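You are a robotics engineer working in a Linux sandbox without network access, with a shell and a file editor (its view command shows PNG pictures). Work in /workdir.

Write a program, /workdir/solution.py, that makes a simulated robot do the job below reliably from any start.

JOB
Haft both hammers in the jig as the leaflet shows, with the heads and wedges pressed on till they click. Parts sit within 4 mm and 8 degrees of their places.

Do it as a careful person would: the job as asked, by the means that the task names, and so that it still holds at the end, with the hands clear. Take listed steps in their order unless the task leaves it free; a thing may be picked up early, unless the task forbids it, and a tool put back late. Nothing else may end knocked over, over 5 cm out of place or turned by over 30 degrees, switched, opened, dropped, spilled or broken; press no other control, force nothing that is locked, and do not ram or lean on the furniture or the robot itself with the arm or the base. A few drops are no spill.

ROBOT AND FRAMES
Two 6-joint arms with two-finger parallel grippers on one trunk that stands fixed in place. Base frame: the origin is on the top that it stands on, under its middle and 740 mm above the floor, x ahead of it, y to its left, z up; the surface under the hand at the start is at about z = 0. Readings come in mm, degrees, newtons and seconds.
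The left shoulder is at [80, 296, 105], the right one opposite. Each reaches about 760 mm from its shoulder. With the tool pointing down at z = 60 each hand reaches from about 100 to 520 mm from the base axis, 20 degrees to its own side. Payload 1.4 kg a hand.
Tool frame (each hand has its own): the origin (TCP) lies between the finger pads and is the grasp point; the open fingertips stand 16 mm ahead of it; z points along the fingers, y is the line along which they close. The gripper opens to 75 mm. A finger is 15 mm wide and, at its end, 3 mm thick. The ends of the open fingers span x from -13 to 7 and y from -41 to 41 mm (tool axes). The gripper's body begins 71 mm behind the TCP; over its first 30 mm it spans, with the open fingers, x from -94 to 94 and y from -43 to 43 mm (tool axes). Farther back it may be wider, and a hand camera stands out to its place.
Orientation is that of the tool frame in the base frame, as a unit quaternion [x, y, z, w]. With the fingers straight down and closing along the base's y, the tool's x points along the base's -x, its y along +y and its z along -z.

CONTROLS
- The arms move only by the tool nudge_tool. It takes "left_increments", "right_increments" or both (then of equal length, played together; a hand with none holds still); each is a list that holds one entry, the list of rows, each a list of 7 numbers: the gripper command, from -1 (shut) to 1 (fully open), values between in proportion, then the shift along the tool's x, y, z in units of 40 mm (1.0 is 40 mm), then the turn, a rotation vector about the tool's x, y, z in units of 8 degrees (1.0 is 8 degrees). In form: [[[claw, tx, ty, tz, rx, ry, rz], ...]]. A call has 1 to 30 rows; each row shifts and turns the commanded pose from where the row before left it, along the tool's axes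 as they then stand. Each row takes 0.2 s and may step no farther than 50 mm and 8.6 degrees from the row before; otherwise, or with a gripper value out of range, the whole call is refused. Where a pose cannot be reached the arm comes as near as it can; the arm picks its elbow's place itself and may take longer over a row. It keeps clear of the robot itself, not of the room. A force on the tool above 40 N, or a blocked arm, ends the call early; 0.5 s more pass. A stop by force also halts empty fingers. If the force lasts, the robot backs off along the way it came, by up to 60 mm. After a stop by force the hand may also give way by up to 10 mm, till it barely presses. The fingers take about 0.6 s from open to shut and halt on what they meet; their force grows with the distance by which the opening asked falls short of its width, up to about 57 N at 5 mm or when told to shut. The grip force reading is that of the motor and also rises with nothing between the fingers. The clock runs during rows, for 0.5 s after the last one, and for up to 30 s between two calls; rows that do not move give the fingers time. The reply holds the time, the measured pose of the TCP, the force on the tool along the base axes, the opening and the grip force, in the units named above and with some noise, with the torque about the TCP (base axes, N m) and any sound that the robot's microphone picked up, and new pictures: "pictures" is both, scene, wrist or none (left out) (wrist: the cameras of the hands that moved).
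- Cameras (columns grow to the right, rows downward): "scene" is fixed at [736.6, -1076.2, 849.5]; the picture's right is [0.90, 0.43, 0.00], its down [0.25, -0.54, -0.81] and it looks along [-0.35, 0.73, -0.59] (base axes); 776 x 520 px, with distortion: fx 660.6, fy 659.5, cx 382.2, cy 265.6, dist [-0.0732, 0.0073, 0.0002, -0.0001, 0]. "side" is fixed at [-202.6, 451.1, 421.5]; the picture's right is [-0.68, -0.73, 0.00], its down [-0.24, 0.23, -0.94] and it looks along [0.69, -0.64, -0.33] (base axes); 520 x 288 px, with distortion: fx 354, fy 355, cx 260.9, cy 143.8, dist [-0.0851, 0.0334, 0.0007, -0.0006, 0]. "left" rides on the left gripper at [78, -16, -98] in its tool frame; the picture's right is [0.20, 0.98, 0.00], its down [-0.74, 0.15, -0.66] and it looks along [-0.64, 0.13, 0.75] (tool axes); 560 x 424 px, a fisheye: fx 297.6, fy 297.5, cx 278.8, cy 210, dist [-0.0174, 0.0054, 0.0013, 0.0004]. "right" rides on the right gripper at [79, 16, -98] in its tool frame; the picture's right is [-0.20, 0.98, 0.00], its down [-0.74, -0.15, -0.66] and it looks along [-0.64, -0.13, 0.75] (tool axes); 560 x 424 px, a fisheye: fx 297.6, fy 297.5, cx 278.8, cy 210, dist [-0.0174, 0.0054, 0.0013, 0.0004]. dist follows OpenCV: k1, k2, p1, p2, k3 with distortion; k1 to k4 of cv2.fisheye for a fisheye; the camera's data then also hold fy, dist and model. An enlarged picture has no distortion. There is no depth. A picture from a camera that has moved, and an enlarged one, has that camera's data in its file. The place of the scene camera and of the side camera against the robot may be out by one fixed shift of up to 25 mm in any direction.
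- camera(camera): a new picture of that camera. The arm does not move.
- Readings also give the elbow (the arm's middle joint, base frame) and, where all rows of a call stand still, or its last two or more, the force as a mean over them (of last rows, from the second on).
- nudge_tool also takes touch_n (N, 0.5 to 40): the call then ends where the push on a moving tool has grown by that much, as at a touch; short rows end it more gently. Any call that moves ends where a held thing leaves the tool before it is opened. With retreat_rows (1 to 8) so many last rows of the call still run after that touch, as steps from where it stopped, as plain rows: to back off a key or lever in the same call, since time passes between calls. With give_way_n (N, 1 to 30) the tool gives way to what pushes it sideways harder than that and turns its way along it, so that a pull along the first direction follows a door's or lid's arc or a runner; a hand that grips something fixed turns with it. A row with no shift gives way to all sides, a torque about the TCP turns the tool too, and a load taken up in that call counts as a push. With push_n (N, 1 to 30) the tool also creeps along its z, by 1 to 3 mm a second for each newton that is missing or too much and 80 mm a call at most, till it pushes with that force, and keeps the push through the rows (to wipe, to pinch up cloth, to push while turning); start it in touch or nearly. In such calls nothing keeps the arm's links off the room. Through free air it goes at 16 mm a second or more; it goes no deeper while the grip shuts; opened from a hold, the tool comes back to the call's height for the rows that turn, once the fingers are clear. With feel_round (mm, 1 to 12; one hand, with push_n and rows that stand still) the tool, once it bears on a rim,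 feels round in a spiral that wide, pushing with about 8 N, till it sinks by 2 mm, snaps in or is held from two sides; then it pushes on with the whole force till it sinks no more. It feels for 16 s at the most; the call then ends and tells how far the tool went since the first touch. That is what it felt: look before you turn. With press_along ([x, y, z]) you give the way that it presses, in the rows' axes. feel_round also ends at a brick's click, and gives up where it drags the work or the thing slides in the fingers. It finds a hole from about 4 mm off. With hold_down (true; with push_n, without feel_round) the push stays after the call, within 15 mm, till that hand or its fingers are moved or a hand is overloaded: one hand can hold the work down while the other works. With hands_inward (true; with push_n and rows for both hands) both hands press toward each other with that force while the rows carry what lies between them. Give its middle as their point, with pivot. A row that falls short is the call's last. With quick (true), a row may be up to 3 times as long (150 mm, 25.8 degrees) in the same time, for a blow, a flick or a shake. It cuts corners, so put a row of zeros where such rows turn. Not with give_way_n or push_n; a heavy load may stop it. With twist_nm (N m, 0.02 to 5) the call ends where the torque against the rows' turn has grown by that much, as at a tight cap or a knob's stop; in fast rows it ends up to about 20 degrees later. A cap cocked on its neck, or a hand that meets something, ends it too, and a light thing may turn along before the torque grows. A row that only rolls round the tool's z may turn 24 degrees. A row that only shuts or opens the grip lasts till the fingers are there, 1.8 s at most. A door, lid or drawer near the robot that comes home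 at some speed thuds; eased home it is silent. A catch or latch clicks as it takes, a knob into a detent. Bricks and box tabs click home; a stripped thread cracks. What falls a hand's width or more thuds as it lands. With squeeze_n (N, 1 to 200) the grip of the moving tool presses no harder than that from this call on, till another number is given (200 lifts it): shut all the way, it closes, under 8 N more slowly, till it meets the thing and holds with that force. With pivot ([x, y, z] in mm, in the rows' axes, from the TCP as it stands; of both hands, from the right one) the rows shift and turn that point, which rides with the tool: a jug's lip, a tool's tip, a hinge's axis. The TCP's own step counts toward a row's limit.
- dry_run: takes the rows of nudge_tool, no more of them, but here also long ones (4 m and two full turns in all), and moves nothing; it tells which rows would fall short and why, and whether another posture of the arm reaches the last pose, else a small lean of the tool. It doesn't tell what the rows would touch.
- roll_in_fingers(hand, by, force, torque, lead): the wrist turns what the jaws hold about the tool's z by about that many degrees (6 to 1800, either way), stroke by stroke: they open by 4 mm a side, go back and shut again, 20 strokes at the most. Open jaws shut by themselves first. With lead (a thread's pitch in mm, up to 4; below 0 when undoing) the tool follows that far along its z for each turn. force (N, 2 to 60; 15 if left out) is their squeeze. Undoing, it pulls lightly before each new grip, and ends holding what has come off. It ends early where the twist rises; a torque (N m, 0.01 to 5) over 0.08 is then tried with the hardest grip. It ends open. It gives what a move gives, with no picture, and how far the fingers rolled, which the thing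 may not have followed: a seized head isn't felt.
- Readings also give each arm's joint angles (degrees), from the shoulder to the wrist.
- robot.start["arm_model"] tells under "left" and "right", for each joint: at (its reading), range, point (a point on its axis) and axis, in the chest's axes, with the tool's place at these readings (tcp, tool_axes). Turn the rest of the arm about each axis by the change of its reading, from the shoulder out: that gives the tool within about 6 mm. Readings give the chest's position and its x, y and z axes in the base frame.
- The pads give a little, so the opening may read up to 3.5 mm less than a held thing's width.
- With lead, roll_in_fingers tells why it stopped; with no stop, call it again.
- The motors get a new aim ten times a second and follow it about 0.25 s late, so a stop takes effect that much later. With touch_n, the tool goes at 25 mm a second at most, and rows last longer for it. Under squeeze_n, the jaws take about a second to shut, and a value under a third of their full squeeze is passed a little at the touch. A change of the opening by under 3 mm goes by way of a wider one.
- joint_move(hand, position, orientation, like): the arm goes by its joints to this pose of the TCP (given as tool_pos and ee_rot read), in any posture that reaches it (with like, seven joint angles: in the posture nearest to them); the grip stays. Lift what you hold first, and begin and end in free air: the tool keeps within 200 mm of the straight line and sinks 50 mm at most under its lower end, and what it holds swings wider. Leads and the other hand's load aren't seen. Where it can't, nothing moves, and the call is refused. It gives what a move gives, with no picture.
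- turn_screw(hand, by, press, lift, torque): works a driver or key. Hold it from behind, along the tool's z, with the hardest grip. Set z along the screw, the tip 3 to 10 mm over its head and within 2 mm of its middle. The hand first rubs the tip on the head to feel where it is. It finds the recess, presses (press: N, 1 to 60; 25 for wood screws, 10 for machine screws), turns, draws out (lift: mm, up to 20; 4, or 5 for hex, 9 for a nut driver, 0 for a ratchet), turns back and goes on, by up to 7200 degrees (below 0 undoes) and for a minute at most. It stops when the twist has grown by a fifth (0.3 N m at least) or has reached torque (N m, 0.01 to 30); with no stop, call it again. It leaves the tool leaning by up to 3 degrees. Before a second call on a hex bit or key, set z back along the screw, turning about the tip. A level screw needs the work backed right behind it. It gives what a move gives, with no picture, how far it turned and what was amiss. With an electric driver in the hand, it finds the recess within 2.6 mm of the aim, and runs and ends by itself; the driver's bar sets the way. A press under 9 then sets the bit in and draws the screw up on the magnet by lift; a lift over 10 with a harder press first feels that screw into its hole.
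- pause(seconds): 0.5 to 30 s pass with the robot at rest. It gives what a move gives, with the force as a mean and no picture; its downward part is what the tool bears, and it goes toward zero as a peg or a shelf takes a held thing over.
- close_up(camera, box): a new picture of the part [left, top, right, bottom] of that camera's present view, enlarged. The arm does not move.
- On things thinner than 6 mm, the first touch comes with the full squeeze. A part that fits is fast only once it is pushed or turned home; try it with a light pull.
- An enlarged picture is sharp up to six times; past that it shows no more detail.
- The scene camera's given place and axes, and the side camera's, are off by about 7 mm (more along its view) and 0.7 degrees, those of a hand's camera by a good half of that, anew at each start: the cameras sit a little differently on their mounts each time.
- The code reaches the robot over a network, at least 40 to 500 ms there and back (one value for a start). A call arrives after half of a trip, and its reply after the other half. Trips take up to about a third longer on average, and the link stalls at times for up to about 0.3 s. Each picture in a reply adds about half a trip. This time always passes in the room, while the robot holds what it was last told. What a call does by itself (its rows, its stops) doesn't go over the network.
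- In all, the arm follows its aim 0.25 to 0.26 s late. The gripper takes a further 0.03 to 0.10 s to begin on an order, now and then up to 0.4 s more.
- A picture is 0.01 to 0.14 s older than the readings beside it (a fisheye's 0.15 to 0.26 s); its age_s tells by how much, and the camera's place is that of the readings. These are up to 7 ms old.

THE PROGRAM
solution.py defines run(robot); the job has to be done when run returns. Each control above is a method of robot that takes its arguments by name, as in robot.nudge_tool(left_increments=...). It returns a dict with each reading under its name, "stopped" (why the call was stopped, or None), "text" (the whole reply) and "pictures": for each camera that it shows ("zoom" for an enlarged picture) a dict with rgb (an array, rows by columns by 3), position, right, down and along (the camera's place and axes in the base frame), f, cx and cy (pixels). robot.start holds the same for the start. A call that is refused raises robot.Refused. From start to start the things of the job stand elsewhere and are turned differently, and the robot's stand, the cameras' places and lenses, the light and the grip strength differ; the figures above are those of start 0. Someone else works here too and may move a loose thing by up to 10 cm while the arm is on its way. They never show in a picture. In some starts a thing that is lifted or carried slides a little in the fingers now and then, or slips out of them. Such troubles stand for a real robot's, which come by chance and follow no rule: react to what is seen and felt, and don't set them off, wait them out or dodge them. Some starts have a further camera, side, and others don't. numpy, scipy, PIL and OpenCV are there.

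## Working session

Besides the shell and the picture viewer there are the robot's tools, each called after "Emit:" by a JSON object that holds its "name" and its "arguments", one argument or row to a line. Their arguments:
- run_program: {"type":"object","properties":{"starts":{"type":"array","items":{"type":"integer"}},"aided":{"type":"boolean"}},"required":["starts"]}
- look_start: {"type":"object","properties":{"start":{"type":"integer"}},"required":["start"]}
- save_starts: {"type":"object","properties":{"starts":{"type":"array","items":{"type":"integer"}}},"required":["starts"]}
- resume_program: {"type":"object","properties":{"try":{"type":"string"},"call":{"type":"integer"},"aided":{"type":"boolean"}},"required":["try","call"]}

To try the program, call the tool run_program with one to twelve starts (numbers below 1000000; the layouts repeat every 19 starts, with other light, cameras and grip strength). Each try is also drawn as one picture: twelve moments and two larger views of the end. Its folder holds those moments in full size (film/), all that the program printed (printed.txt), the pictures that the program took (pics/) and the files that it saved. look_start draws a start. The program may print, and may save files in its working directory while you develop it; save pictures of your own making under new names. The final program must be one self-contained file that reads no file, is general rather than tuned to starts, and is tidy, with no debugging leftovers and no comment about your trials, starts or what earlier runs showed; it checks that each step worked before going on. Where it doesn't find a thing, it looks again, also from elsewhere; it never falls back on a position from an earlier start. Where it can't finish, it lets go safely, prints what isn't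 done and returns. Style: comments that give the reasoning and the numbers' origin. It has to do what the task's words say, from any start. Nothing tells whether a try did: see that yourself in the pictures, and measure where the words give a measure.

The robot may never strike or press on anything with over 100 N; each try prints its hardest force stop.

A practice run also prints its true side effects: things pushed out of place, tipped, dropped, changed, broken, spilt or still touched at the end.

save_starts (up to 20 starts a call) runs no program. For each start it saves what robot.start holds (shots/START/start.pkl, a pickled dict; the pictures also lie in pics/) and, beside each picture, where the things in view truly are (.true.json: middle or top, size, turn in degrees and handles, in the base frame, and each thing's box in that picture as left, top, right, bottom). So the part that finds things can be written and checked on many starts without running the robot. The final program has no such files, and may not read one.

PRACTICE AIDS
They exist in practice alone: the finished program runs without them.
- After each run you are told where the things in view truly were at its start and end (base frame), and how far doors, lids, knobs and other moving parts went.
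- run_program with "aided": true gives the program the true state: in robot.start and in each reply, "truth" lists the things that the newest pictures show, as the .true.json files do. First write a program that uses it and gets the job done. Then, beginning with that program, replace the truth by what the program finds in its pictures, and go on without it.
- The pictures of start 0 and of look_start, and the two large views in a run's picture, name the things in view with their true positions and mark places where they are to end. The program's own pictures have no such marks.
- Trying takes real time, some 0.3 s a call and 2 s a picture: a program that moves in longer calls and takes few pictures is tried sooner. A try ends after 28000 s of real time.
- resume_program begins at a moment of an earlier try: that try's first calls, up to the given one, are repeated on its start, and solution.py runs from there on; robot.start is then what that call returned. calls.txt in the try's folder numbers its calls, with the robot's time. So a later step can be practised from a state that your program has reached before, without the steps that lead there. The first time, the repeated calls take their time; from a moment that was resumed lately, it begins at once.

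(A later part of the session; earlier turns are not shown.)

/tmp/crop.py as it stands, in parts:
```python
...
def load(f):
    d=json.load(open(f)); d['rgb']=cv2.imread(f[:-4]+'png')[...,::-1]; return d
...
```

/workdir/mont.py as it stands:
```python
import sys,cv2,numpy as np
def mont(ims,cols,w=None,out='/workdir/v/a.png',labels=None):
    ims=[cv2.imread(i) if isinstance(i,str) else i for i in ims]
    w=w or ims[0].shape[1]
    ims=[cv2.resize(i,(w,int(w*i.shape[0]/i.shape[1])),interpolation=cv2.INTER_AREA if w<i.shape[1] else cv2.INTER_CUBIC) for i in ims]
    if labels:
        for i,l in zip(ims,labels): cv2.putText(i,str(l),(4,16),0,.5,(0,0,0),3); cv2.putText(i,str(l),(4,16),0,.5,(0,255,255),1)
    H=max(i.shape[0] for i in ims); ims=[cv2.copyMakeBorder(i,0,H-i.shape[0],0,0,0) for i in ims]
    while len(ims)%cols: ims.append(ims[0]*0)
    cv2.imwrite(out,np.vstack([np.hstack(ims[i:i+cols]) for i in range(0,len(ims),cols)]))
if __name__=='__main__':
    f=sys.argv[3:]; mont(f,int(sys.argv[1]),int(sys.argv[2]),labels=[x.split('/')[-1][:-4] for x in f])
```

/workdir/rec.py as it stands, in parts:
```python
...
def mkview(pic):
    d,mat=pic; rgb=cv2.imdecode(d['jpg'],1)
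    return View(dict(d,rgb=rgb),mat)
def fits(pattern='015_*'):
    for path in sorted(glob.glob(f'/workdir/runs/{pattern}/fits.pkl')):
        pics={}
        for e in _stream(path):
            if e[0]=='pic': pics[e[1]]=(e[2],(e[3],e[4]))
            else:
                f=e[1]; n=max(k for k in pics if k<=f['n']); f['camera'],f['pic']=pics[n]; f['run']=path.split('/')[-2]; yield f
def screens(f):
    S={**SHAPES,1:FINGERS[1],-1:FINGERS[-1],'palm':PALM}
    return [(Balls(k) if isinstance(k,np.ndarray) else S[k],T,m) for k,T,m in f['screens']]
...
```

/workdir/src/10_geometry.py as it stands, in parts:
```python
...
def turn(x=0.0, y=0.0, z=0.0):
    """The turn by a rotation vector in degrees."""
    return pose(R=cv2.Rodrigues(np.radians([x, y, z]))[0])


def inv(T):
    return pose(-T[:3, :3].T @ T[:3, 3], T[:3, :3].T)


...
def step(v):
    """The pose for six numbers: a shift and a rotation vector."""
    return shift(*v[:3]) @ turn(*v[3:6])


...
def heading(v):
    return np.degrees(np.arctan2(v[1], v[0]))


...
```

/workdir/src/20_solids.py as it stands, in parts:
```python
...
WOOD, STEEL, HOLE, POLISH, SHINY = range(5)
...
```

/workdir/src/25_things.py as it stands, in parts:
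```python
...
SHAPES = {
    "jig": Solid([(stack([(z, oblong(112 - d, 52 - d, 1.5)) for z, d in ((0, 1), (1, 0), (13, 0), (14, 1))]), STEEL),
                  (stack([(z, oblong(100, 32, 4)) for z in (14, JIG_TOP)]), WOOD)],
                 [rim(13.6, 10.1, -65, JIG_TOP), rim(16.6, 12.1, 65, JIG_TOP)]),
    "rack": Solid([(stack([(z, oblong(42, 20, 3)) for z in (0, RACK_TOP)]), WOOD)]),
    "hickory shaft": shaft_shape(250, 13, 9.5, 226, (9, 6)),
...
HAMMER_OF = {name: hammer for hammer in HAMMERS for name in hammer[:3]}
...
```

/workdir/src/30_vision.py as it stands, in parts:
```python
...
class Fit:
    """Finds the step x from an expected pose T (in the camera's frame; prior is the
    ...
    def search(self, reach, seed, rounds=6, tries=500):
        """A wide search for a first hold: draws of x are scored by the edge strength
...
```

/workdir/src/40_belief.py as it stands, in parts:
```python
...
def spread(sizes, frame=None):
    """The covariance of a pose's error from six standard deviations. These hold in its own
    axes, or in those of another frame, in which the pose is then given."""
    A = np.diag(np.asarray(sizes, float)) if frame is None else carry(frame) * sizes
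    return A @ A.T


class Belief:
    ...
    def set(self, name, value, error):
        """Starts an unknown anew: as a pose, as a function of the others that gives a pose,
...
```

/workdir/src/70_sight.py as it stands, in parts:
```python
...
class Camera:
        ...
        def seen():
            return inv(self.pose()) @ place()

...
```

```bash
cd /workdir && cat > /tmp/yaws.py <<'E'
import re,glob,sys
def w(a): return (a+45)%90-45
for path in sorted(sum([glob.glob(f'runs/{r}_start*/log.txt') for r in sys.argv[1:]],[])):
    jig=None; last={}; out=[]; step=None
    for l in open(path):
        m=re.search(r'see \w+ (.+?) True .*true yaw (\S+) tilt (\S+) yaw (\S+) tilt (\S+)',l)
        if m:
            if m[1]=='jig' and jig is None: jig=float(m[2])
            last[m[1]]=(float(m[2]),float(m[4]),float(m[3]))
            if m[1]=='jig': jb=float(m[4])
        def f(n): 
            t,b,ti=last.get(n,(float('nan'),)*3); return f"{w(t-jig):+.0f}({w(b-jb):+.0f})"
        m=re.search(r'>> (lower|check) (\w+ (?:pein )?\w+)',l)
        if m and jig is not None:
            n=m[2]; ham='hickory' if n.split()[0] in('hickory','ball','narrow') else 'ash'
            if m[1]=='lower': out.append((ham,n.split()[-1][0].upper()+' '+f(n)+('' if 'shaft' in n else 's'+f(ham+' shaft'))))
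        m=re.search(r'CHECKED (\w+ (?:pein )?\w+)',l)
        if m:
            n=m[1]; ham='hickory' if n.split()[0] in('hickory','ball','narrow') else 'ash'
            out.append((ham,'->'+f(n)+('' if 'shaft' in n else 's'+f(ham+' shaft'))+' |'))
    for h in('hickory','ash'): print(path.split('/')[1][:12].ljust(12),jig,h[:3],' '.join(t for k,t in out if k==h)[:170])
E
python3 /tmp/yaws.py 020 025
```

```text
020_start0   -45.0 hic S +4(-1) ->+4(+0) | H +0(+0)s+4(+3) ->-1(-2)s+2(-2) | W +17(+17)s+2(-2) W +0(-2)s+2(-1) ->+0(-3)s+1(-2) |
020_start0   -45.0 ash S +5(+0) ->+5(+4) | H +12(+12)s+2(+5) ->-1(-0)s+0(+1) | W +2(+1)s+0(+2) ->+3(+1)s+1(+2) |
020_start1   -135.0 hic S +1(-0) ->+1(+4) | H +0(+0)s+1(+4) ->+0(-0)s+1(-2) | W -3(-1)s+1(+1) ->-1(+1)s+0(+0) |
020_start1   -135.0 ash S +1(+0) ->+1(+2) | H +1(+2)s+1(+2) ->+0(-0)s-3(+5) |
020_start10  -135.0 hic S +2(+0) ->+1(+4) | H -3(-3)s+1(+2) ->+0(-1)s+1(+2) | W +1(+3)s+1(+3) ->+0(+2)s+0(+2) |
020_start10  -135.0 ash S -2(+0) ->-2(-1) | H -1(-2)s-2(-1) ->+1(+0)s-1(+3) |
020_start11  -90.0 hic S +0(+0) ->-1(-0) | H +0(-0)s-1(-0) ->+0(+0)s+0(-5) |
020_start11  -90.0 ash S +2(+1) ->+1(+1) | H -1(-0)s+1(+2) ->-1(+0)s+1(-0) | W +0(-3)s+1(-2) ->+0(-2)s+1(-2) |
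020_start13  -135.0 hic S -2(-1) ->-1(+0) | H +0(+0)s-1(+1) ->+0(-0)s-1(-1) | W -2(-1)s-1(-2) ->-3(-1)s+0(-2) |
020_start13  -135.0 ash S +0(+0) ->+0(-0) | H -1(-0)s+0(+1) ->-1(+0)s-1(-5) |
020_start14  -135.0 hic S +1(+0) ->+0(+2) | H -1(-1)s+0(+2) ->+1(+1)s+0(-2) | W -5(-4)s+0(-4) ->-5(-3)s+0(-4) |
020_start14  -135.0 ash S -2(-0) ->-2(-1) | H -6(-3)s-2(-1) ->-3(-2)s-2(-6) |
020_start17  -135.0 hic S -2(+0) ->-2(+0) | H +0(-0)s-2(+1) ->+0(+0)s-2(-4) | W -4(-3)s-2(-4) ->-6(-3)s-2(-5) |
020_start17  -135.0 ash S +2(+0) ->+1(+2) | H -1(+1)s+1(+2) ->-2(-1)s+1(-3) |
020_start2   -45.0 hic S -1(-0) ->+0(-1) | H +1(+1)s+0(+2) ->+0(+0)s+0(+6) |
020_start2   -45.0 ash S -3(-1) ->-3(-3) | H +0(+1)s-2(+1) ->-1(-2)s-3(+3) | W +1(+0)s-3(+0) W -2(-4)s-2(+0) ->-2(-4)s-1(-2) |
020_start4   -135.0 hic S -1(+0) ->-2(-1) | H +1(+0)s-2(+2) H +0(+0)s+0(+2) H +0(-0)s+0(+4) ->+0(-0)s+0(+3) | W +1(+2)s+0(+2) ->+1(+3)s+0(+2) |
020_start4   -135.0 ash S +1(+3) ->-1(-0) | H -3(+2)s-2(-0) ->-5(-4)s-4(-8) |
020_start5   -45.0 hic S -1(+0) ->-2(-4) | H +1(+0)s-2(+0) ->+0(-0)s+0(-6) | W +13(+13)s+0(-6) W -1(-3)s+0(-2) ->-1(-3)s+0(-2) |
020_start5   -45.0 ash S -2(-1) ->-1(-2) | H +0(-0)s-1(+0) ->+0(-0)s-2(+3) | W +2(+1)s-2(+2) ->+2(+0)s-2(+2) |
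020_start7   -135.0 hic S +0(-0) ->+0(+3) | H +0(-0)s+0(+2) ->-1(-0)s+0(-3) | W -2(-1)s+0(-1) ->-2(-0)s+0(-2) |
020_start7   -135.0 ash S +2(+0) ->+2(+2) | H -1(+1)s+2(+3) ->-3(-1)s+1(-4) |
020_start9   -135.0 hic S -2(-1) ->-1(+3) | H +0(+0)s-1(+2) ->+0(-0)s-1(-0) | W -1(+0)s-1(+0) ->-1(+1)s-1(-0) |
020_start9   -135.0 ash S +0(-0) ->+0(+0) | H +1(+1)s+0(+2) ->+0(-0)s-1(+4) | W -1(-2)s-1(+4)
025_start19  -45.0 hic S +0(+2) ->-2(-3) | H -2(-2)s-2(+1) H +0(-0)s-2(+2) ->+0(-0)s-2(-6) |
025_start19  -45.0 ash S -2(-0) ->-2(-2) | H -1(-1)s-2(-0) ->+0(+1)s+0(-1) | W +14(+13)s+0(-0) W +8(+8)s+0(-0) W +4(+2)s+0(+3) ->+5(+2)s+0(+3) |
025_start20  -135.0 hic S +1(+0) ->+0(+3) | H +0(+0)s+0(+2) ->+1(+1)s+1(-4) |
025_start20  -135.0 ash S +1(-0) ->+2(+1) | H -2(+0)s+2(+4) ->-3(+0)s+1(-1) |
025_start21  -45.0 hic S +0(+0) ->+0(-2) | H +0(+0)s+0(+3) ->+0(+1)s+0(+7) | W +1(+1)s+0(+7) W +0(+1)s+0(+7)
025_start21  -45.0 ash S -3(-1) ->-3(-4) | H +0(-0)s-3(+1) H +0(-0)s-2(+2) ->+1(+1)s-1(+6) | W -4(-4)s-1(+6) W +1(-0)s-1(+6) W +0(+0)s-1(+1) ->+1(-1)s-1(+1) |
025_start22  -45.0 hic S -1(+1) ->-2(-4) | H +0(-1)s-2(+0) H +0(+0)s-1(+1) ->+1(+0)s+0(-5) | W +14(+13)s+0(-5)
025_start22  -45.0 ash S -2(-0) ->-2(-2) | H +0(+0)s-2(-0) ->+1(+1)s-1(+3) | W +12(+12)s-1(+4)
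025_start23  -135.0 hic S +0(+1) ->+0(+2) | H +0(+0)s+0(+3) ->-1(-1)s+0(+3) | W -1(-1)s+0(+4)
025_start23  -135.0 ash S +1(+0) ->+0(+1) | H -3(-1)s+0(+2) ->-2(-1)s+0(-3) |
025_start24  -45.0 hic S -2(-1) ->-2(-4) | H +0(+0)s-2(-2) ->+0(-1)s-2(-5) | W +12(+12)s-2(-4)
025_start24  -45.0 ash S -2(-0) ->-2(-2) | H -1(-0)s-2(-1) ->+1(+1)s-1(-2) | W +15(+14)s-1(-2)
025_start25  -135.0 hic S +1(-0) ->+2(+4) | H -1(-1)s+2(+2) ->+0(+0)s+2(+0) |
025_start25  -135.0 ash S +1(+1) ->+0(+0) | H -1(+1)s+0(+2) ->-3(-0)s-1(-5) | W -3(-4)s-1(-5)
025_start26  -135.0 hic S +0(+0) ->+0(+2) | H +0(+0)s+0(+1) H +1(+0)s-1(-0) ->+0(-0)s-1(-6) |
025_start26  -135.0 ash S +1(-0) ->+2(+0) | H -4(-0)s+2(+2) ->-4(-1)s+0(-4) | W -23(-21)s+0(-4)
025_start27  -45.0 hic S -2(+0) ->-2(-3) | H +0(-1)s-2(+3) ->+0(+0)s-2(-4) |
025_start27  -45.0 ash S -1(-0) ->-1(-2) | H +0(-0)s-1(+3) ->+0(-0)s-1(+6) | W -20(-20)s-1(+6)
025_start28  -135.0 hic S +1(-0) ->+1(+4) | H +0(+0)s+1(+4) H +0(+0)s+2(+4) ->+1(+1)s+2(+0) |
025_start28  -135.0 ash S +0(-0) ->+0(-0) | H -1(+1)s+0(+1) H -1(+1)s+2(+1) ->-2(-1)s+2(-2) | W -2(-3)s+2(-3) W -3(-3)s+2(-3) W -2(-0)s+2(-3) W -5(-4)s+2(-3)
025_start30  -90.0 hic S +1(+0) ->-1(-1) | H +0(-0)s-1(-1) ->+0(+0)s+0(-6) |
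025_start30  -90.0 ash S +2(+1) ->+1(+1) | H -1(+1)s+1(-0) ->-1(-1)s+1(-2) |
025_start32  -135.0 hic S +1(-0) ->+1(+5) | H +0(+0)s+1(+6) H +0(+0)s+1(+4) ->+0(-0)s+1(+3) | W -10(-10)s+1(+3)
025_start32  -135.0 ash S -2(-0) ->-2(-2) | H -2(+0)s-2(-0) H -4(-0)s-1(+0) ->-5(-2)s-2(-7) |
```

```bash
cd /workdir && cat src/20_solids.py src/30_vision.py src/40_belief.py rec.py
```

```text
# ---------------------------------------------------------------------------
# Shapes of the things, for matching their outlines to pictures
# ---------------------------------------------------------------------------

WOOD, STEEL, HOLE, POLISH, SHINY = range(5)


def oval(a, b, n=32):
    t = np.arange(n) * 2 * np.pi / n
    return np.stack([a * np.cos(t), b * np.sin(t)], 1)


def oblong(a, b, r=0.0):
    """A rectangle of half sides a and b with corners rounded to r."""
    t = np.radians([0, 22.5, 45, 67.5, 90] if r else [45])
    return np.vstack([np.stack([r * np.cos(t + k * np.pi / 2) + sx * (a - r),
                                r * np.sin(t + k * np.pi / 2) + sy * (b - r)], 1)
                      for k, (sx, sy) in enumerate([(1, 1), (-1, 1), (-1, -1), (1, -1)])])


def stack(sections, axis=2):
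    """Rings of points from (place along the axis, outline) pairs."""
    rings = np.array([np.c_[outline, np.full(len(outline), at)] for at, outline in sections])
    return np.roll(rings, axis + 1, axis=2)


class Solid:
    """A body skinned over stacks of rings, with flat marks (rims of holes) on it.
    It keeps short bits of edge with the normals of the faces on their two sides,
    and the convex slices between the rings, which tell what it hides."""

    def __init__(self, bodies, marks=(), pitch=3.0):
        edges, self.slices = [], []
        for rings, material in bodies:
            ahead = np.roll(rings, -1, axis=1)
            axis = unit(rings[-1].mean(0) - rings[0].mean(0))
            sides = unit(np.cross(ahead[1:] - rings[:-1], rings[1:] - ahead[:-1]))
            cap = np.broadcast_to(axis, sides[:1].shape)
            faces = np.concatenate([-cap, sides, cap])
            edges.append((rings, ahead, faces[:-1], faces[1:], material))
            edges.append((rings[:-1], rings[1:], np.roll(sides, 1, axis=1), sides, material))
            for low, high in zip(rings, rings[1:]):
                if np.ptp(np.r_[low, high] @ axis) > 0.05:
                    planes = ConvexHull(np.r_[low, high], qhull_options="QJ").equations
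                    self.slices.append(planes[np.unique(planes.round(2), axis=0, return_index=True)[1]])
        for ring, normal, material in marks:
            face = np.broadcast_to(np.array(normal, float), ring.shape)
            ahead = np.roll(ring, -1, axis=0)
            outward = unit(np.cross(ahead - ring, face))
            outward *= np.sign(((ring - ring.mean(0)) * outward).sum(1))[:, None]
            edges.append((ring, ahead, face, 1e-3 * outward - face, -1 - material))
        rows = np.vstack([np.c_[np.hstack([np.reshape(v, (-1, 3)) for v in e[:4]]), np.full(np.size(e[0]) // 3, e[4])]
                          for e in edges])
        length = norm(rows[:, 3:6] - rows[:, :3])
        rows, length = rows[length > 1e-3], length[length > 1e-3]
        count = np.ceil(length / pitch).astype(int)
        share = np.concatenate([(np.arange(n) + 0.5) / n for n in count])[:, None]
        rows = np.repeat(rows, count, axis=0)
        self.points = rows[:, :3] + share * (rows[:, 3:6] - rows[:, :3])
        self.along = unit(rows[:, 3:6] - rows[:, :3])
        self.left, self.right = rows[:, 6:9], rows[:, 9:12]
        self.is_mark = rows[:, 12] < 0
        self.material = np.where(self.is_mark, -1 - rows[:, 12], rows[:, 12]).astype(int)
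        self.smooth = (self.left * self.right).sum(1) > np.cos(np.radians(28))
        self.dark = (self.material == STEEL).all()
        self.corners = np.vstack([rings.reshape(-1, 3) for rings, _ in bodies])
        self.boxes = np.array([[rings.min((0, 1)), rings.max((0, 1))] for rings, _ in bodies])
        self.middle = (self.corners.min(0) + self.corners.max(0)) / 2
        self.radius = norm(self.corners - self.middle).max()

    def hides(self, eye, points, grow=0.0):
        """Which points lie behind or in this body, grown by some mm, as seen from the eye."""
        rays, hidden = points - eye, np.zeros(len(points), bool)
        for planes in self.slices:
            room = grow - planes[:, :3] @ eye - planes[:, 3]
            rate = rays @ planes[:, :3].T
            t = room / np.where(np.abs(rate) < 1e-9, 1e-9, rate)
            hidden |= np.where(rate < 0, t, 0).max(1) < np.minimum(np.where(rate >= 0, t, 1).min(1), 1)
        return hidden

    def outline(self, eye):
        """The bits of edge that bound the body or a mark as seen from the eye: their
        indices, and their outward normals at right angles to the line of sight. On shiny
        metal each face mirrors something else, so there all edges in view count."""
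        rays = unit(self.points - eye)
        a, b = (self.left * rays).sum(1), (self.right * rays).sum(1)
        creases = (self.material == SHINY) & ~self.smooth & (np.maximum(a, b) < -0.1)
        chosen = np.flatnonzero(np.where(self.is_mark, a < -0.15, a * b < 0) | creases)
        rays, middle = rays[chosen], unit(self.left[chosen] + self.right[chosen])
        normals = unit(np.cross(self.along[chosen], rays))
        normals *= np.copysign(1, (normals * middle).sum(1))[:, None]
        rounded = unit(middle - rays * (middle * rays).sum(1)[:, None])
        return chosen, np.where(self.smooth[chosen, None], rounded, normals)



# ---------------------------------------------------------------------------
# Pictures, and fitting outlines to them
# ---------------------------------------------------------------------------

def soft(x):
    return 1 / (1 + np.exp(-np.clip(x, -30, 30)))


def tints(rgb):
    """Log red over green, log green over blue and log brightness. The first two
    do not change with shadow; the offset of 8 tames the grain in dark pixels."""
    rgb = rgb + np.float32(8)
    return np.stack([np.log(rgb[..., 0] / rgb[..., 1]), np.log(rgb[..., 1] / rgb[..., 2]),
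                     np.log(rgb @ np.float32([0.3, 0.5, 0.2]))], -1)


class View:
    """A picture with its camera. Colours are taken relative to the green mat, which
    cancels the light and the camera's cast. Where the mat's tints aren't known yet,
    it is the least red of the large bright areas."""

    def __init__(self, picture, mat=None):
        self.rgb = cv2.GaussianBlur(np.asarray(picture["rgb"], np.float32), (0, 0), 0.7)
        self.size = np.array(self.rgb.shape[1::-1])
        axes = np.array([picture["right"], picture["down"], picture["along"]], float).T
        self.told = pose(picture["position"], Rotation.from_matrix(axes).as_matrix())
        self.f = np.array([picture["f"], picture.get("fy", picture["f"])], float)
        self.centre = np.array([picture["cx"], picture["cy"]], float)
        self.model, self.dist = picture.get("model"), np.array(picture.get("dist", np.zeros(5)), float)
        every = tints(cv2.resize(self.rgb, None, fx=0.25, fy=0.25, interpolation=cv2.INTER_AREA)).reshape(-1, 3)
        if mat is None:
            bright = every[every[:, 2] > np.percentile(every[:, 2], 85) - 0.75]
            mat = np.median(bright[np.abs(bright[:, 0] - np.percentile(bright[:, 0], 12)) < 0.04], axis=0)
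        green = every[(norm(every[:, :2] - mat[:2]) < 0.07) & (every[:, 2] > mat[2] - 0.9)]
        self.mat = mat if len(green) < 0.1 * len(every) else np.append(mat[:2], np.percentile(green[:, 2], 65))

    def project(self, points):
        """Pixels of points given in the camera's frame."""
        xy, z, k = points[..., :2], points[..., 2:], self.dist
        if self.model == "fisheye":
            r = np.maximum(norm(xy)[..., None], 1e-9)
            t = np.arctan2(r, z)
            return self.centre + self.f * xy / r * t * np.polyval([k[3], k[2], k[1], k[0], 1], t * t)
        xy = np.where(z > 1, xy / np.maximum(z, 1), 1e3)
        r2 = np.minimum((xy * xy).sum(-1, keepdims=True), 1.5)
        return self.centre + self.f * xy * (1 + k[0] * r2 + k[1] * r2 * r2)

    def covers(self, pixels, border=3):
        inside = ((pixels >= border) & (pixels <= self.size - 1 - border)).all(-1)
        return inside & (norm(pixels - self.centre) < 305) if self.model == "fisheye" else inside

    def colours(self, pixels):
        flat = np.float32(pixels).reshape(-1, 2)
        rows = np.resize(flat, (-(-len(flat) // 512), 512, 2))
        rgb = cv2.remap(self.rgb, rows, None, cv2.INTER_LINEAR, borderMode=cv2.BORDER_REPLICATE)
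        return rgb.reshape(-1, 3)[:len(flat)].reshape(*pixels.shape[:-1], 3)

    def likeness(self, rgb):
        """How much colours look like wood, steel and a hole, 0 to 1. Against the mat, greys read
        about +0.27 red and -0.2 yellow, the woods over +0.5 red; the blackened steel is
        under half as bright even on its lit side."""
        red, yellow, light = np.moveaxis(tints(rgb) - self.mat, -1, 0)
        wood = soft((red + 0.5 * yellow - 0.38) / 0.05)
        not_green = soft((red - yellow - 0.17) / 0.04)
        steel = (1 - wood) * np.maximum(not_green * soft((-0.3 - light) / 0.08), soft((-1.0 - light) / 0.08))
        return np.stack([wood, steel, soft(-light / 0.4)], -1)

    def mask(self, material):
        """How much each pixel looks like a material. A small shiny thing may have any colour,
        but stands out from its surroundings."""
        if material != SHINY:
            return self.likeness(self.rgb)[..., material]
        ground = cv2.medianBlur(np.uint8(self.rgb), 31)
        return soft((norm((tints(self.rgb) - tints(ground)) * [1, 1, 0.5]) - 0.15) / 0.03)


class Edges:
    """What a picture shows across the outline that a solid would have at the pose T (in
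    the camera's frame): for each bit of the outline, how strong a fitting edge is at each
    pixel's distance along its normal, up to reach. Screens are what may stand in the way:
    (solid, its pose in the camera's frame, a margin)."""

    def __init__(self, view, solid, T, reach, screens, most=260):
        eye = inv(T)[:3, 3]
        chosen, normals = solid.outline(eye)
        points = solid.points[chosen]
        pixels = view.project(apply(T, points))
        keep = np.flatnonzero(view.covers(pixels))
        cell = 3.0      # pixels: edges nearer than this to each other would tell the same twice
        while True:
            cells = np.floor(pixels[keep] / cell) @ [1, 4096] + 0.1 * solid.material[chosen[keep]]
            keep = keep[np.unique(cells, return_index=True)[1]]
            if len(keep) <= most:
                break
            cell *= 1.4
        # Marks stay in view when they are flush with something. Black before black shows no edge,
        # so for steel the line of sight has to be clear beyond the outline as well.
        lifted = points + 0.4 * normals + 0.8 * unit(eye - points) + 2 * solid.left[chosen] * solid.is_mark[chosen, None]
        beyond = np.where(solid.material[chosen, None] == STEEL, eye + 2 * (points + normals - eye), lifted)
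        keep = keep[~solid.hides(eye, beyond[keep])]
        for other, place, margin in screens:
            tested = apply(inv(place) @ T, (beyond if other.dark else lifted)[keep])
            keep = keep[~other.hides(inv(place)[:3, 3], tested, margin)]
        self.count, self.reach = len(keep), reach
        if not self.count:
            return
        self.points, self.normals, self.pixels = points[keep], normals[keep], pixels[keep]
        self.material = solid.material[chosen[keep]]
        across = view.project(apply(T, self.points + 0.1 * self.normals)) - self.pixels
        self.scale = norm(across) / 0.1       # pixels per mm
        self.lever = np.c_[self.normals, np.radians(np.cross(self.points, self.normals))] * self.scale[:, None]
        across = unit(across)
        line = self.pixels[:, None] + np.arange(-reach - 2, reach + 3.0)[:, None] * across[:, None]
        aside = across[:, None, ::-1] * [1.2, -1.2]
        rgb = (view.colours(line - aside) + view.colours(line) + view.colours(line + aside)) / 3
        like = view.likeness(rgb)[np.arange(self.count), :, np.minimum(self.material, HOLE)]
        drop = np.clip(like[:, :-4] - like[:, 4:], 0, 1)
        fits = np.where(self.material[:, None] == HOLE, np.minimum(8 * drop, 1), 0.3 * like[:, :-4] + 0.7 * drop)
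        fits[self.material > HOLE] = 0.4        # a mirror may have any colour
        self.slope = norm(rgb[:, 3:-1] - rgb[:, 1:-3]) / 2 * view.covers(line[:, 2:-2], 1)
        self.strength = fits * self.slope / (self.slope + 5)

    def peaks(self):
        """The four best edges on each normal: offsets to a fraction of a pixel, strengths."""
        s, row = self.slope, np.arange(self.count)[:, None]
        top = (s[:, 1:-1] > s[:, :-2]) & (s[:, 1:-1] >= s[:, 2:])
        strength = np.where(top, self.strength[:, 1:-1], 0)
        best = np.argsort(-strength, axis=1)[:, :4]
        before, at, after = s[row, best], s[row, best + 1], s[row, best + 2]
        fraction = 0.5 * (after - before) / np.maximum(2 * at - before - after, 1e-6)
        return best + 1 - self.reach + np.clip(fraction, -0.5, 0.5), strength[row, best]


class Fit:
    """Finds the step x from an expected pose T (in the camera's frame; prior is the
    covariance of x) that lays a solid's outline on a picture's edges. share is then the
    part of the visible outline that lies on an edge, and found counts those bits."""

    def __init__(self, view, solid, T, prior, screens=(), seed=0):
        self.view, self.solid, self.T, self.prior, self.screens = view, solid, T, prior, screens
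        self.x, self.cov, self.share, self.found, self.searched = np.zeros(6), prior, 0.0, 0, False
        if self.measure(1).count < 8:
            return
        doubt = np.sqrt(np.percentile((self.edges.lever @ prior * self.edges.lever).sum(1), 80))     # pixels
        last = max(0.8, 0.12 * np.median(self.edges.scale))      # the shapes are good to a tenth of a mm or two
        if doubt > 3 * last:
            self.search(int(min(3 * doubt + 4, 90)), seed)
        for width in np.geomspace(np.clip(doubt, 2 * last, 6 * last), last, 4):
            self.refine(width, last)

    def measure(self, reach):
        self.edges = Edges(self.view, self.solid, self.T @ step(self.x), reach, self.screens)
        return self.edges

    def rates(self):
        """How many pixels each bit of the outline moves outward for each part of x."""
        return self.edges.lever @ carry(turn(*self.x[3:]))

    def search(self, reach, seed, rounds=6, tries=500):
        """A wide search for a first hold: draws of x are scored by the edge strength
        under their outlines, and the draws close in on the best ones."""
        random, cov, self.searched = np.random.default_rng(seed), self.prior * 1.5, True
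        for _ in range(rounds):
            if self.measure(reach).count < 8:
                return
            draws = random.standard_normal((tries, 6)) @ np.linalg.cholesky(cov).T
            moved = draws @ self.rates().T
            blur = float(np.clip(0.2 * moved.std(), 1.0, 12))
            field = np.pad(cv2.GaussianBlur(self.edges.strength, (0, 1), blur, sigmaY=1e-3), ((0, 0), (1, 1)))
            index = np.clip(np.rint(moved + reach + 1), 0, field.shape[1] - 1).astype(int)
            total = self.x + draws
            score = field[np.arange(len(field)), index].mean(1)
            score *= np.exp(-0.01 * (total @ np.linalg.inv(self.prior) * total).sum(1))
            best = draws[np.argsort(-score)[:tries // 20]]
            self.x = self.x + best[:6].mean(0)
            cov = np.cov(best.T) + 0.08 * cov

    def refine(self, width, last):
        """Least squares to the nearest strong edges within a band (pixels)."""
        self.share, self.found = 0.0, 0
        if self.measure(int(3 * width + 3)).count < 8:
            return
        rates, (offsets, strengths) = self.rates(), self.edges.peaks()
        dx, row, pull = np.zeros(6), np.arange(len(rates)), np.linalg.inv(self.prior)
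        for _ in range(4):
            trust = strengths * np.exp(-0.5 * ((offsets - (rates @ dx)[:, None]) / (1.5 * width)) ** 2)
            best = trust.argmax(1)
            # Neighbouring bits share their errors, so each counts as if twice as vague.
            weight = trust[row, best] / max(width, 2 * last) ** 2
            self.cov = np.linalg.inv(rates.T @ (weight[:, None] * rates) + pull)
            dx = self.cov @ (rates.T @ (weight * offsets[row, best]) - pull @ self.x)
        self.x = self.x + dx
        near = max(2 * width, 0.4 * np.median(self.edges.scale))
        self.hits = (strengths[row, best] > 0.1) & (np.abs(offsets[row, best] - rates @ dx) < near)
        faint = np.isin(self.edges.material, (HOLE, POLISH))      # these often show no edge at all
        self.found = self.hits.sum()
        self.share = self.found / np.where(self.hits | ~faint, 1, 0.4).sum()

    def merit(self):
        """The hits less the misses."""
        return self.found * (2 - 1 / self.share) if self.found else -np.inf


# ---------------------------------------------------------------------------
# What is known, and how well
# ---------------------------------------------------------------------------

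def spread(sizes, frame=None):
    """The covariance of a pose's error from six standard deviations. These hold in its own
    axes, or in those of another frame, in which the pose is then given."""
    A = np.diag(np.asarray(sizes, float)) if frame is None else carry(frame) * sizes
    return A @ A.T


class Belief:
    """Everything that is known only roughly, as one Kalman filter: the joints' errors,
    the cameras' mountings and the things' poses. Each unknown is six numbers. Since their
    errors are kept together, two things seen in one picture are known against each other
    far better than either is known in the room."""

    def __init__(self):
        self.slots, self.anchors, self.used = {}, {}, set()
        self.x, self.cov = np.zeros(0), np.zeros((0, 0))

    def __getitem__(self, name):
        self.used.add(name)
        x, anchor = self.x[self.slots[name]], self.anchors[name]
        return x.copy() if anchor is None else anchor @ step(x)

    def rates(self, f):
        """The pose that f() works out from the unknowns, and its derivative by them."""
        self.used = set()
        T, J = f(), np.zeros((6, len(self.x)))
        for slot in [self.slots[name] for name in self.used]:
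            for i in range(slot.start, slot.stop):
                self.x[i] += 0.01
                D = inv(T) @ f()
                self.x[i] -= 0.01
                J[:, i] = 100 * np.r_[D[:3, 3], np.degrees(D[[2, 0, 1], [1, 2, 0]] - D[[1, 2, 0], [2, 0, 1]]) / 2]
        return T, J

    def doubt(self, f):
        """The standard deviations of the pose f()."""
        J = self.rates(f)[1]
        return np.sqrt(np.diag(J @ self.cov @ J.T))

    def set(self, name, value, error):
        """Starts an unknown anew: as a pose, as a function of the others that gives a pose,
        or (None) as six plain numbers about zero."""
        if name not in self.slots:
            self.slots[name] = slice(len(self.x), len(self.x) + 6)
            self.x, self.cov = np.pad(self.x, (0, 6)), np.pad(self.cov, (0, 6))
        anchor, J = self.rates(value) if callable(value) else (value, np.zeros((6, len(self.x))))
        slot, shared = self.slots[name], J @ self.cov
        own = shared @ J.T + error
        self.cov[slot], self.cov[:, slot] = shared, shared.T
        self.cov[slot, slot], self.x[slot], self.anchors[name] = own, 0, anchor

    def loosen(self, name, error):
        self.cov[self.slots[name], self.slots[name]] += error

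    def fade(self, name, keep, error):
        """Lets an unknown that wanders about zero forget all but a share of its past."""
        slot = self.slots[name]
        self.x[slot] *= keep
        self.cov[slot] *= keep
        self.cov[:, slot] *= keep
        self.loosen(name, (1 - keep ** 2) * error)

    def learn(self, f, fit, error):
        """Takes in a fit of the pose f(). error is what no fit can get below."""
        weight = np.linalg.inv(fit.cov) - np.linalg.inv(fit.prior)
        blunt = np.linalg.inv(np.eye(6) + weight @ error)
        weight, pull = blunt @ weight, blunt @ np.linalg.solve(fit.cov, fit.x)
        before = self.x.copy()
        for _ in range(2):      # once more from the new estimate, as turns of some degrees aren't linear
            T, J = self.rates(f)
            now = gap(fit.T, T)
            J = np.linalg.solve(carry(turn(*now[3:])), J)
            gain = self.cov @ J.T @ np.linalg.inv(np.eye(6) + weight @ J @ self.cov @ J.T)
            self.x = before + gain @ (pull - weight @ (now + J @ (before - self.x)))
        self.cov = self.cov - gain @ weight @ J @ self.cov
        self.cov = (self.cov + self.cov.T) / 2
"""recorded fits: for f in fits(runs...): f['view'](), f['screens']"""
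import sys; sys.path.insert(0,'/workdir')
from lib import *
import pickle,glob,functools
def _stream(path):
    with open(path,'rb') as f:
        while True:
            try: yield pickle.load(f)
            except (EOFError,pickle.UnpicklingError): return
def mkview(pic):
    d,mat=pic; rgb=cv2.imdecode(d['jpg'],1)
    return View(dict(d,rgb=rgb),mat)
def fits(pattern='015_*'):
    for path in sorted(glob.glob(f'/workdir/runs/{pattern}/fits.pkl')):
        pics={}
        for e in _stream(path):
            if e[0]=='pic': pics[e[1]]=(e[2],(e[3],e[4]))
            else:
                f=e[1]; n=max(k for k in pics if k<=f['n']); f['camera'],f['pic']=pics[n]; f['run']=path.split('/')[-2]; yield f
def screens(f):
    S={**SHAPES,1:FINGERS[1],-1:FINGERS[-1],'palm':PALM}
    return [(Balls(k) if isinstance(k,np.ndarray) else S[k],T,m) for k,T,m in f['screens']]
def draw(view,fit,tag=''):
    im=np.ascontiguousarray(view.rgb[...,::-1].clip(0,255).astype(np.uint8)); e=fit.edges
    if e.count and hasattr(fit,'hits') and len(fit.hits)==e.count:
        for u,ok in zip(e.pixels,fit.hits): cv2.circle(im,tuple((u*8).round().astype(int)),8,(255,255,0) if ok else (0,0,255),-1,cv2.LINE_AA,3)
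    cv2.putText(im,f'{tag} {fit.share:.2f}',(4,im.shape[0]-8),0,.45,(0,255,255),1); return im
```

```bash
cd /workdir && cat lib.py; cat > /tmp/sy.py <<'E'
import sys; sys.path.insert(0,'/workdir')
from rec import *
import pickle
rows=[]
for pat in sys.argv[1:]:
  for f in fits(pat):
    if not isinstance(f['name'],str) or 'shaft' not in f['name'] or not f['truth'] or f['truth']['tilt']>6 or f['share']<0.6: continue
    W=f['cam']@f['T']@step(f['x'])
    if W[2,2]<0.99: continue
    rows.append(f)
print(len(rows)); pickle.dump(rows,open('/tmp/shaftfits.pkl','wb'))
E
OMP_NUM_THREADS=1 python3 /tmp/sy.py '025_*'
cat > /tmp/sy2.py <<'E'
import sys; sys.path.insert(0,'/workdir')
from rec import *
import pickle
rows=pickle.load(open('/tmp/shaftfits.pkl','rb'))
def w(a): return (a+90)%180-90
out=[];seen=set()
for f in rows:
    if (f['run'],f['n'],f['name']) in seen: continue
    seen.add((f['run'],f['n'],f['name']))
    v=mkview(f['pic']); T=f['T']@step(f['x']); W=f['cam']@T
    T=T@turn(z=w(f['truth']['yaw']-heading(W[:3,0])))
    fit=Fit(v,SHAPES[f['name']],T,f['prior']+spread([0,0,0,0,0,3]),screens(f))
    if fit.found<20: continue
    holes=(fit.hits&(fit.edges.material==HOLE)).sum(); nh=(fit.edges.material==HOLE).sum()
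    eye=inv(T)[:3,3]; L=HAMMER_OF[f['name']].length
    out.append((f['run'],f['n'],f['name'][:3],f['camera'],f['held'],fit.x[5],np.sqrt(fit.cov[5,5]),holes,nh,fit.found,np.median(fit.edges.scale),heading(eye),eye[2]-L,np.ptp(fit.edges.points[:,2])))
pickle.dump(out,open('/tmp/sy2.pkl','wb'))
for o in out[:70]: print('%s %3d %s %5s %d err %+5.1f sd %.1f holes %2d/%2d found %3d scale %.1f az %4.0f up %4.0f span %3.0f'%o)
E
OMP_NUM_THREADS=1 python3 /tmp/sy2.py
```

```text
import glob
for _f in sorted(glob.glob('/workdir/src/*.py')):
    exec(compile(open(_f).read(),_f,'exec'))
np.set_printoptions(precision=2,suppress=True,linewidth=200)
894
025_start19  45 ash  left 1 err  -0.3 sd 5.6 holes  0/ 0 found  30 scale 2.1 az  177 up -114 span 139
025_start19  48 ash  left 1 err  -0.6 sd 3.3 holes  0/ 0 found  88 scale 3.0 az  177 up -169 span  64
025_start19  49 ash scene 1 err  +1.8 sd 1.0 holes  0/ 0 found  98 scale 3.9 az -132 up  321 span  66
025_start19  51 ash  left 1 err  +0.0 sd 2.7 holes  0/ 0 found 106 scale 2.9 az  175 up -157 span  77
025_start19  52 ash scene 1 err  +1.1 sd 1.0 holes  0/ 0 found  99 scale 3.9 az -134 up  334 span  77
025_start19  54 ash  left 1 err  -0.6 sd 2.6 holes  0/ 0 found 117 scale 2.9 az  176 up -148 span  87
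025_start19  55 ash scene 1 err  +1.2 sd 1.0 holes  0/ 0 found 107 scale 3.8 az -134 up  341 span  87
025_start19  72 ash right 0 err  +1.3 sd 4.7 holes  0/ 0 found 161 scale 1.5 az  -85 up -250 span 202
025_start19  73 ash  left 0 err  -0.3 sd 4.5 holes  0/ 0 found 165 scale 1.1 az  176 up  -84 span 215
025_start19  75 ash right 0 err  -0.7 sd 1.3 holes 13/20 found 123 scale 5.7 az -115 up   49 span  66
025_start19  76 ash  left 0 err  -0.4 sd 2.5 holes  0/ 0 found  80 scale 5.4 az  176 up  -85 span  51
025_start19  88 hic  left 1 err  +0.1 sd 3.1 holes 16/16 found 138 scale 5.0 az -171 up   43 span  85
025_start19  91 hic  left 1 err  -1.4 sd 3.9 holes  0/ 0 found  89 scale 2.9 az  172 up -142 span  69
025_start19  92 hic scene 1 err  +1.2 sd 1.2 holes  0/ 0 found  99 scale 4.0 az -128 up  339 span  76
025_start19  94 hic  left 1 err  -0.6 sd 2.6 holes  0/ 0 found  99 scale 2.9 az  173 up -135 span  78
025_start19  95 hic scene 1 err  +1.0 sd 1.2 holes  0/ 0 found 103 scale 4.0 az -128 up  356 span  82
025_start19  97 hic  left 1 err  -0.1 sd 2.6 holes  0/ 0 found 107 scale 3.0 az  173 up -125 span  88
025_start19  98 hic scene 1 err  +1.0 sd 1.2 holes  0/ 0 found 108 scale 4.0 az -128 up  365 span  91
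025_start19 109 hic  left 1 err  +0.2 sd 2.7 holes  0/ 0 found 105 scale 2.9 az  172 up -129 span  86
025_start19 110 hic scene 1 err  +2.0 sd 1.1 holes  0/ 0 found 110 scale 4.0 az -129 up  366 span  88
025_start19 127 hic right 0 err  +0.3 sd 4.5 holes  0/ 0 found 174 scale 1.7 az  -88 up -176 span 185
025_start19 128 hic  left 0 err  -0.8 sd 4.7 holes  0/ 0 found 153 scale 1.1 az  174 up  -63 span 189
025_start19 130 hic right 0 err  -3.6 sd 2.3 holes  5/16 found 103 scale 5.7 az  -96 up   48 span  64
025_start19 131 hic  left 0 err  -0.7 sd 2.1 holes  0/ 0 found  90 scale 5.5 az  174 up  -64 span  53
025_start19 168 ash right 0 err  +1.7 sd 2.0 holes 12/15 found 152 scale 2.4 az  -60 up   26 span 120
025_start19 169 ash  left 0 err  +0.9 sd 1.7 holes  0/ 0 found 131 scale 2.9 az  166 up  -39 span  91
025_start19 172 ash right 0 err  +1.6 sd 1.9 holes  0/ 0 found 128 scale 2.5 az  -61 up   12 span 110
025_start19 173 ash  left 0 err  +1.2 sd 1.7 holes  0/ 0 found 125 scale 2.9 az  166 up  -39 span  89
025_start19 176 ash right 0 err  +3.2 sd 1.8 holes  0/ 0 found 140 scale 2.4 az  -61 up    5 span 123
025_start19 177 ash  left 0 err  +1.7 sd 1.8 holes  0/ 0 found 127 scale 2.9 az  166 up  -39 span  89
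025_start19 192 ash right 0 err  +3.0 sd 1.8 holes  0/ 0 found 134 scale 2.4 az  -61 up   -3 span 130
025_start19 193 ash  left 0 err  +1.2 sd 1.8 holes  0/ 0 found 106 scale 2.9 az  165 up  -38 span  82
025_start19 205 ash right 0 err  +2.5 sd 1.9 holes  9/16 found 148 scale 2.4 az  -60 up   21 span 104
025_start19 206 ash  left 0 err  -0.2 sd 1.5 holes  0/ 0 found 131 scale 2.8 az -154 up  -42 span  93
025_start19 209 ash right 0 err  +1.8 sd 1.9 holes  0/ 0 found 125 scale 2.4 az  -62 up   11 span 116
025_start19 210 ash  left 0 err  -0.0 sd 1.4 holes  0/ 0 found 130 scale 2.8 az -154 up  -43 span  91
025_start19 213 ash right 0 err  +1.6 sd 1.8 holes  0/ 0 found 139 scale 2.4 az  -62 up    4 span 121
025_start19 214 ash  left 0 err  -0.2 sd 1.4 holes  0/ 0 found 123 scale 2.8 az -154 up  -43 span  93
025_start19 240 ash right 0 err  +1.9 sd 3.1 holes  0/ 0 found 138 scale 1.9 az  -69 up  -22 span 164
025_start19 241 ash  left 0 err  -2.8 sd 1.6 holes  0/ 0 found 123 scale 2.1 az -156 up  -42 span 116
025_start19 272 hic right 0 err  +2.3 sd 2.1 holes 10/12 found 192 scale 2.3 az  -63 up   27 span 159
025_start19 273 hic  left 0 err  -0.1 sd 3.2 holes  0/ 0 found 124 scale 2.8 az  174 up  -39 span  93
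025_start19 275 hic right 0 err  +2.6 sd 2.2 holes  0/ 0 found 127 scale 2.4 az  -63 up   13 span 114
025_start19 276 hic  left 0 err  -0.5 sd 3.1 holes  0/ 0 found 121 scale 2.8 az  174 up  -39 span  91
025_start19 278 hic right 0 err  +2.1 sd 2.2 holes  0/ 0 found 135 scale 2.5 az  -64 up    4 span 117
025_start19 279 hic  left 0 err  -0.3 sd 3.1 holes  0/ 0 found 119 scale 2.8 az  174 up  -39 span  91
025_start19 290 hic right 0 err  +1.3 sd 2.2 holes  0/ 0 found 142 scale 2.4 az  -65 up   -1 span 130
025_start19 291 hic  left 0 err  -0.9 sd 3.0 holes  0/ 0 found 110 scale 2.9 az  174 up  -40 span  92
025_start19 304 hic right 0 err  +1.7 sd 1.9 holes 10/13 found 129 scale 2.4 az  -60 up   20 span  97
025_start19 305 hic  left 0 err  +0.4 sd 3.1 holes  0/ 0 found 116 scale 2.8 az -178 up  -40 span  91
025_start19 307 hic right 0 err  +2.8 sd 2.1 holes  0/ 0 found 133 scale 2.4 az  -62 up   12 span 115
025_start19 308 hic  left 0 err  +0.4 sd 3.1 holes  0/ 0 found 120 scale 2.8 az -178 up  -39 span  91
025_start19 310 hic right 0 err  +2.3 sd 2.0 holes  0/ 0 found 134 scale 2.4 az  -63 up    5 span 121
025_start19 311 hic  left 0 err  +0.4 sd 3.1 holes  0/ 0 found 119 scale 2.8 az -178 up  -39 span  91
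025_start19 320 hic right 0 err  +2.2 sd 2.1 holes  0/ 0 found 136 scale 2.4 az  -64 up    0 span 135
025_start19 321 hic  left 0 err  +0.3 sd 3.1 holes  0/ 0 found 101 scale 2.8 az -178 up  -39 span  88
025_start19 332 hic right 0 err  +1.7 sd 2.1 holes  0/ 0 found 143 scale 2.4 az  -64 up    0 span 132
025_start19 333 hic  left 0 err  +0.5 sd 3.1 holes  0/ 0 found 105 scale 2.8 az -178 up  -38 span  91
025_start19 340 hic right 0 err  +2.0 sd 2.1 holes  0/ 0 found 137 scale 2.4 az  -64 up   -2 span 131
025_start19 341 hic  left 0 err  +0.4 sd 3.1 holes  0/ 0 found 100 scale 2.8 az -178 up  -38 span  88
025_start19 346 hic right 0 err  +1.4 sd 2.2 holes  0/ 0 found 134 scale 2.5 az  -66 up    1 span 129
025_start19 347 hic  left 0 err  +0.4 sd 3.1 holes  0/ 0 found 113 scale 2.8 az -178 up  -38 span  91
025_start19 358 hic right 0 err  +1.3 sd 2.2 holes  0/ 0 found 151 scale 2.4 az  -66 up    6 span 140
025_start19 359 hic  left 0 err  +0.4 sd 3.1 holes  0/ 0 found 100 scale 2.8 az -178 up  -37 span  91
025_start19 370 hic right 0 err  +1.6 sd 2.3 holes  0/ 0 found 145 scale 2.4 az  -66 up    5 span 132
025_start19 371 hic  left 0 err  +0.5 sd 3.1 holes  0/ 0 found 116 scale 2.8 az -178 up  -37 span  91
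025_start19 390 hic right 0 err  -0.4 sd 2.6 holes 18/18 found 171 scale 2.5 az  -95 up   73 span 153
025_start19 391 hic  left 0 err  +0.7 sd 3.7 holes  0/ 0 found 108 scale 2.3 az -178 up  -37 span 102
025_start19 420 hic right 0 err  +0.1 sd 2.9 holes 16/16 found 162 scale 2.6 az  -95 up   77 span 147
025_start19 421 hic  left 0 err  +0.7 sd 3.8 holes  0/ 0 found 122 scale 2.2 az -178 up  -37 span 115
```

```bash
cd /workdir && python3 - <<'E'
import pickle,numpy as np
o=pickle.load(open('/tmp/sy2.pkl','rb'))
for k in('hic','ash'):
  print(k)
  for r in o:
    if r[2]==k and r[8]>=8 and r[10]>4: print('%s %3d %s %5s %d err %+5.1f sd %.1f holes %2d/%2d found %3d scale %.1f az %4.0f up %4.0f span %3.0f'%r)
E
python3 mont.py 4 390 runs/025_start19/ov_075* runs/025_start19/ov_130* runs/025_start19/ov_088* runs/025_start32/ov_064* runs/025_start32/ov_147* runs/025_start25/ov_078* runs/025_start24/ov_142* runs/025_start22/ov_124*
```

```text
hic
025_start19  88 hic  left 1 err  +0.1 sd 3.1 holes 16/16 found 138 scale 5.0 az -171 up   43 span  85
025_start19 130 hic right 0 err  -3.6 sd 2.3 holes  5/16 found 103 scale 5.7 az  -96 up   48 span  64
025_start20  51 hic right 1 err  -2.4 sd 2.7 holes 17/18 found 144 scale 4.9 az    4 up   72 span  87
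025_start20  74 hic  left 0 err  +2.4 sd 1.9 holes 11/18 found 106 scale 5.8 az  -71 up   48 span  64
025_start21  85 hic  left 1 err  +0.6 sd 2.3 holes 17/18 found 144 scale 5.3 az  173 up   49 span  76
025_start21 116 hic right 0 err  -1.4 sd 2.2 holes  4/17 found  96 scale 5.7 az  -93 up   47 span  64
025_start22  89 hic  left 1 err  -1.3 sd 2.6 holes 16/17 found  97 scale 5.2 az -171 up   47 span  78
025_start22 124 hic right 0 err  -2.5 sd 2.2 holes  4/17 found  98 scale 5.7 az  -98 up   51 span  63
025_start23  83 hic  left 0 err  +1.5 sd 1.5 holes 11/17 found 110 scale 5.7 az  -60 up   51 span  66
025_start24 118 hic  left 1 err  -2.0 sd 2.3 holes 15/18 found  94 scale 5.3 az -169 up   48 span  83
025_start24 142 hic right 0 err  -1.2 sd 2.0 holes  6/17 found  97 scale 5.7 az  -98 up   51 span  64
025_start25  55 hic right 1 err  +0.4 sd 2.7 holes 17/17 found 137 scale 5.1 az    2 up   60 span  81
025_start25  78 hic  left 0 err  +0.8 sd 1.8 holes  6/18 found 115 scale 5.5 az  -71 up   67 span  80
025_start26  54 hic right 1 err  +0.3 sd 2.6 holes 17/17 found 133 scale 5.0 az    3 up   56 span  87
025_start26  77 hic  left 0 err  +2.9 sd 1.7 holes 11/18 found 102 scale 5.8 az  -71 up   51 span  64
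025_start27 101 hic  left 1 err  +1.8 sd 2.6 holes 16/17 found  97 scale 5.2 az -170 up   47 span  81
025_start27 132 hic right 0 err  -0.3 sd 2.0 holes  5/17 found  97 scale 5.7 az  -98 up   51 span  64
025_start28  86 hic right 1 err  -1.0 sd 3.0 holes 17/17 found 138 scale 4.9 az    3 up   74 span  83
025_start28 111 hic  left 0 err  +2.4 sd 1.7 holes 12/17 found  99 scale 5.8 az  -72 up   47 span  63
025_start30 114 hic  left 1 err  -3.2 sd 1.5 holes 12/17 found 131 scale 5.2 az -132 up   53 span  83
025_start30 145 hic right 0 err  +0.4 sd 1.6 holes  7/18 found 122 scale 5.5 az  -66 up   65 span  76
025_start32  64 hic  left 0 err  +3.7 sd 1.6 holes 11/18 found 109 scale 5.8 az  -65 up   51 span  64
ash
025_start19  75 ash right 0 err  -0.7 sd 1.3 holes 13/20 found 123 scale 5.7 az -115 up   49 span  66
025_start20  90 ash right 1 err  -1.9 sd 2.0 holes 18/20 found 152 scale 5.1 az    5 up   47 span  83
025_start20 130 ash  left 0 err  -0.9 sd 1.7 holes  3/20 found 123 scale 5.1 az  -92 up   60 span  87
025_start21  71 ash right 0 err  -0.7 sd 1.6 holes 11/19 found 120 scale 5.9 az -112 up   47 span  62
025_start22  73 ash right 0 err  -0.7 sd 1.4 holes 12/20 found 117 scale 5.8 az -116 up   50 span  64
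025_start23  99 ash right 1 err  -3.3 sd 2.0 holes 15/20 found 144 scale 5.1 az   10 up   47 span  76
025_start23 126 ash  left 0 err  +1.5 sd 1.5 holes  7/20 found 117 scale 5.6 az  -80 up   51 span  66
025_start24 105 ash right 0 err  -0.1 sd 1.3 holes 12/19 found 123 scale 5.7 az -117 up   53 span  64
025_start25  94 ash right 1 err  -3.3 sd 1.8 holes 16/20 found 126 scale 5.1 az   10 up   52 span  74
025_start25 120 ash  left 0 err  +1.2 sd 1.5 holes  5/20 found 126 scale 5.1 az  -88 up   66 span  85
025_start26  93 ash right 1 err  -3.3 sd 1.7 holes 18/20 found 147 scale 5.0 az    6 up   47 span  77
025_start26 123 ash  left 0 err  -1.0 sd 1.7 holes  4/20 found 109 scale 5.6 az  -93 up   53 span  66
025_start27  87 ash right 0 err  -0.9 sd 1.2 holes 13/19 found 121 scale 5.7 az -117 up   52 span  64
025_start28 127 ash right 1 err  -3.2 sd 1.9 holes 14/20 found 144 scale 5.1 az   10 up   51 span  74
025_start28 153 ash  left 0 err  -0.0 sd 1.6 holes  6/18 found 112 scale 5.5 az  -90 up   46 span  68
025_start30  99 ash right 0 err  +0.1 sd 1.8 holes  2/20 found 110 scale 5.3 az  -91 up   65 span  79
025_start32  78 ash right 1 err  -0.9 sd 2.5 holes 17/19 found 150 scale 5.0 az    3 up   43 span  83
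025_start32 147 ash  left 0 err  +1.3 sd 1.4 holes  7/20 found 113 scale 5.6 az  -80 up   50 span  68
```

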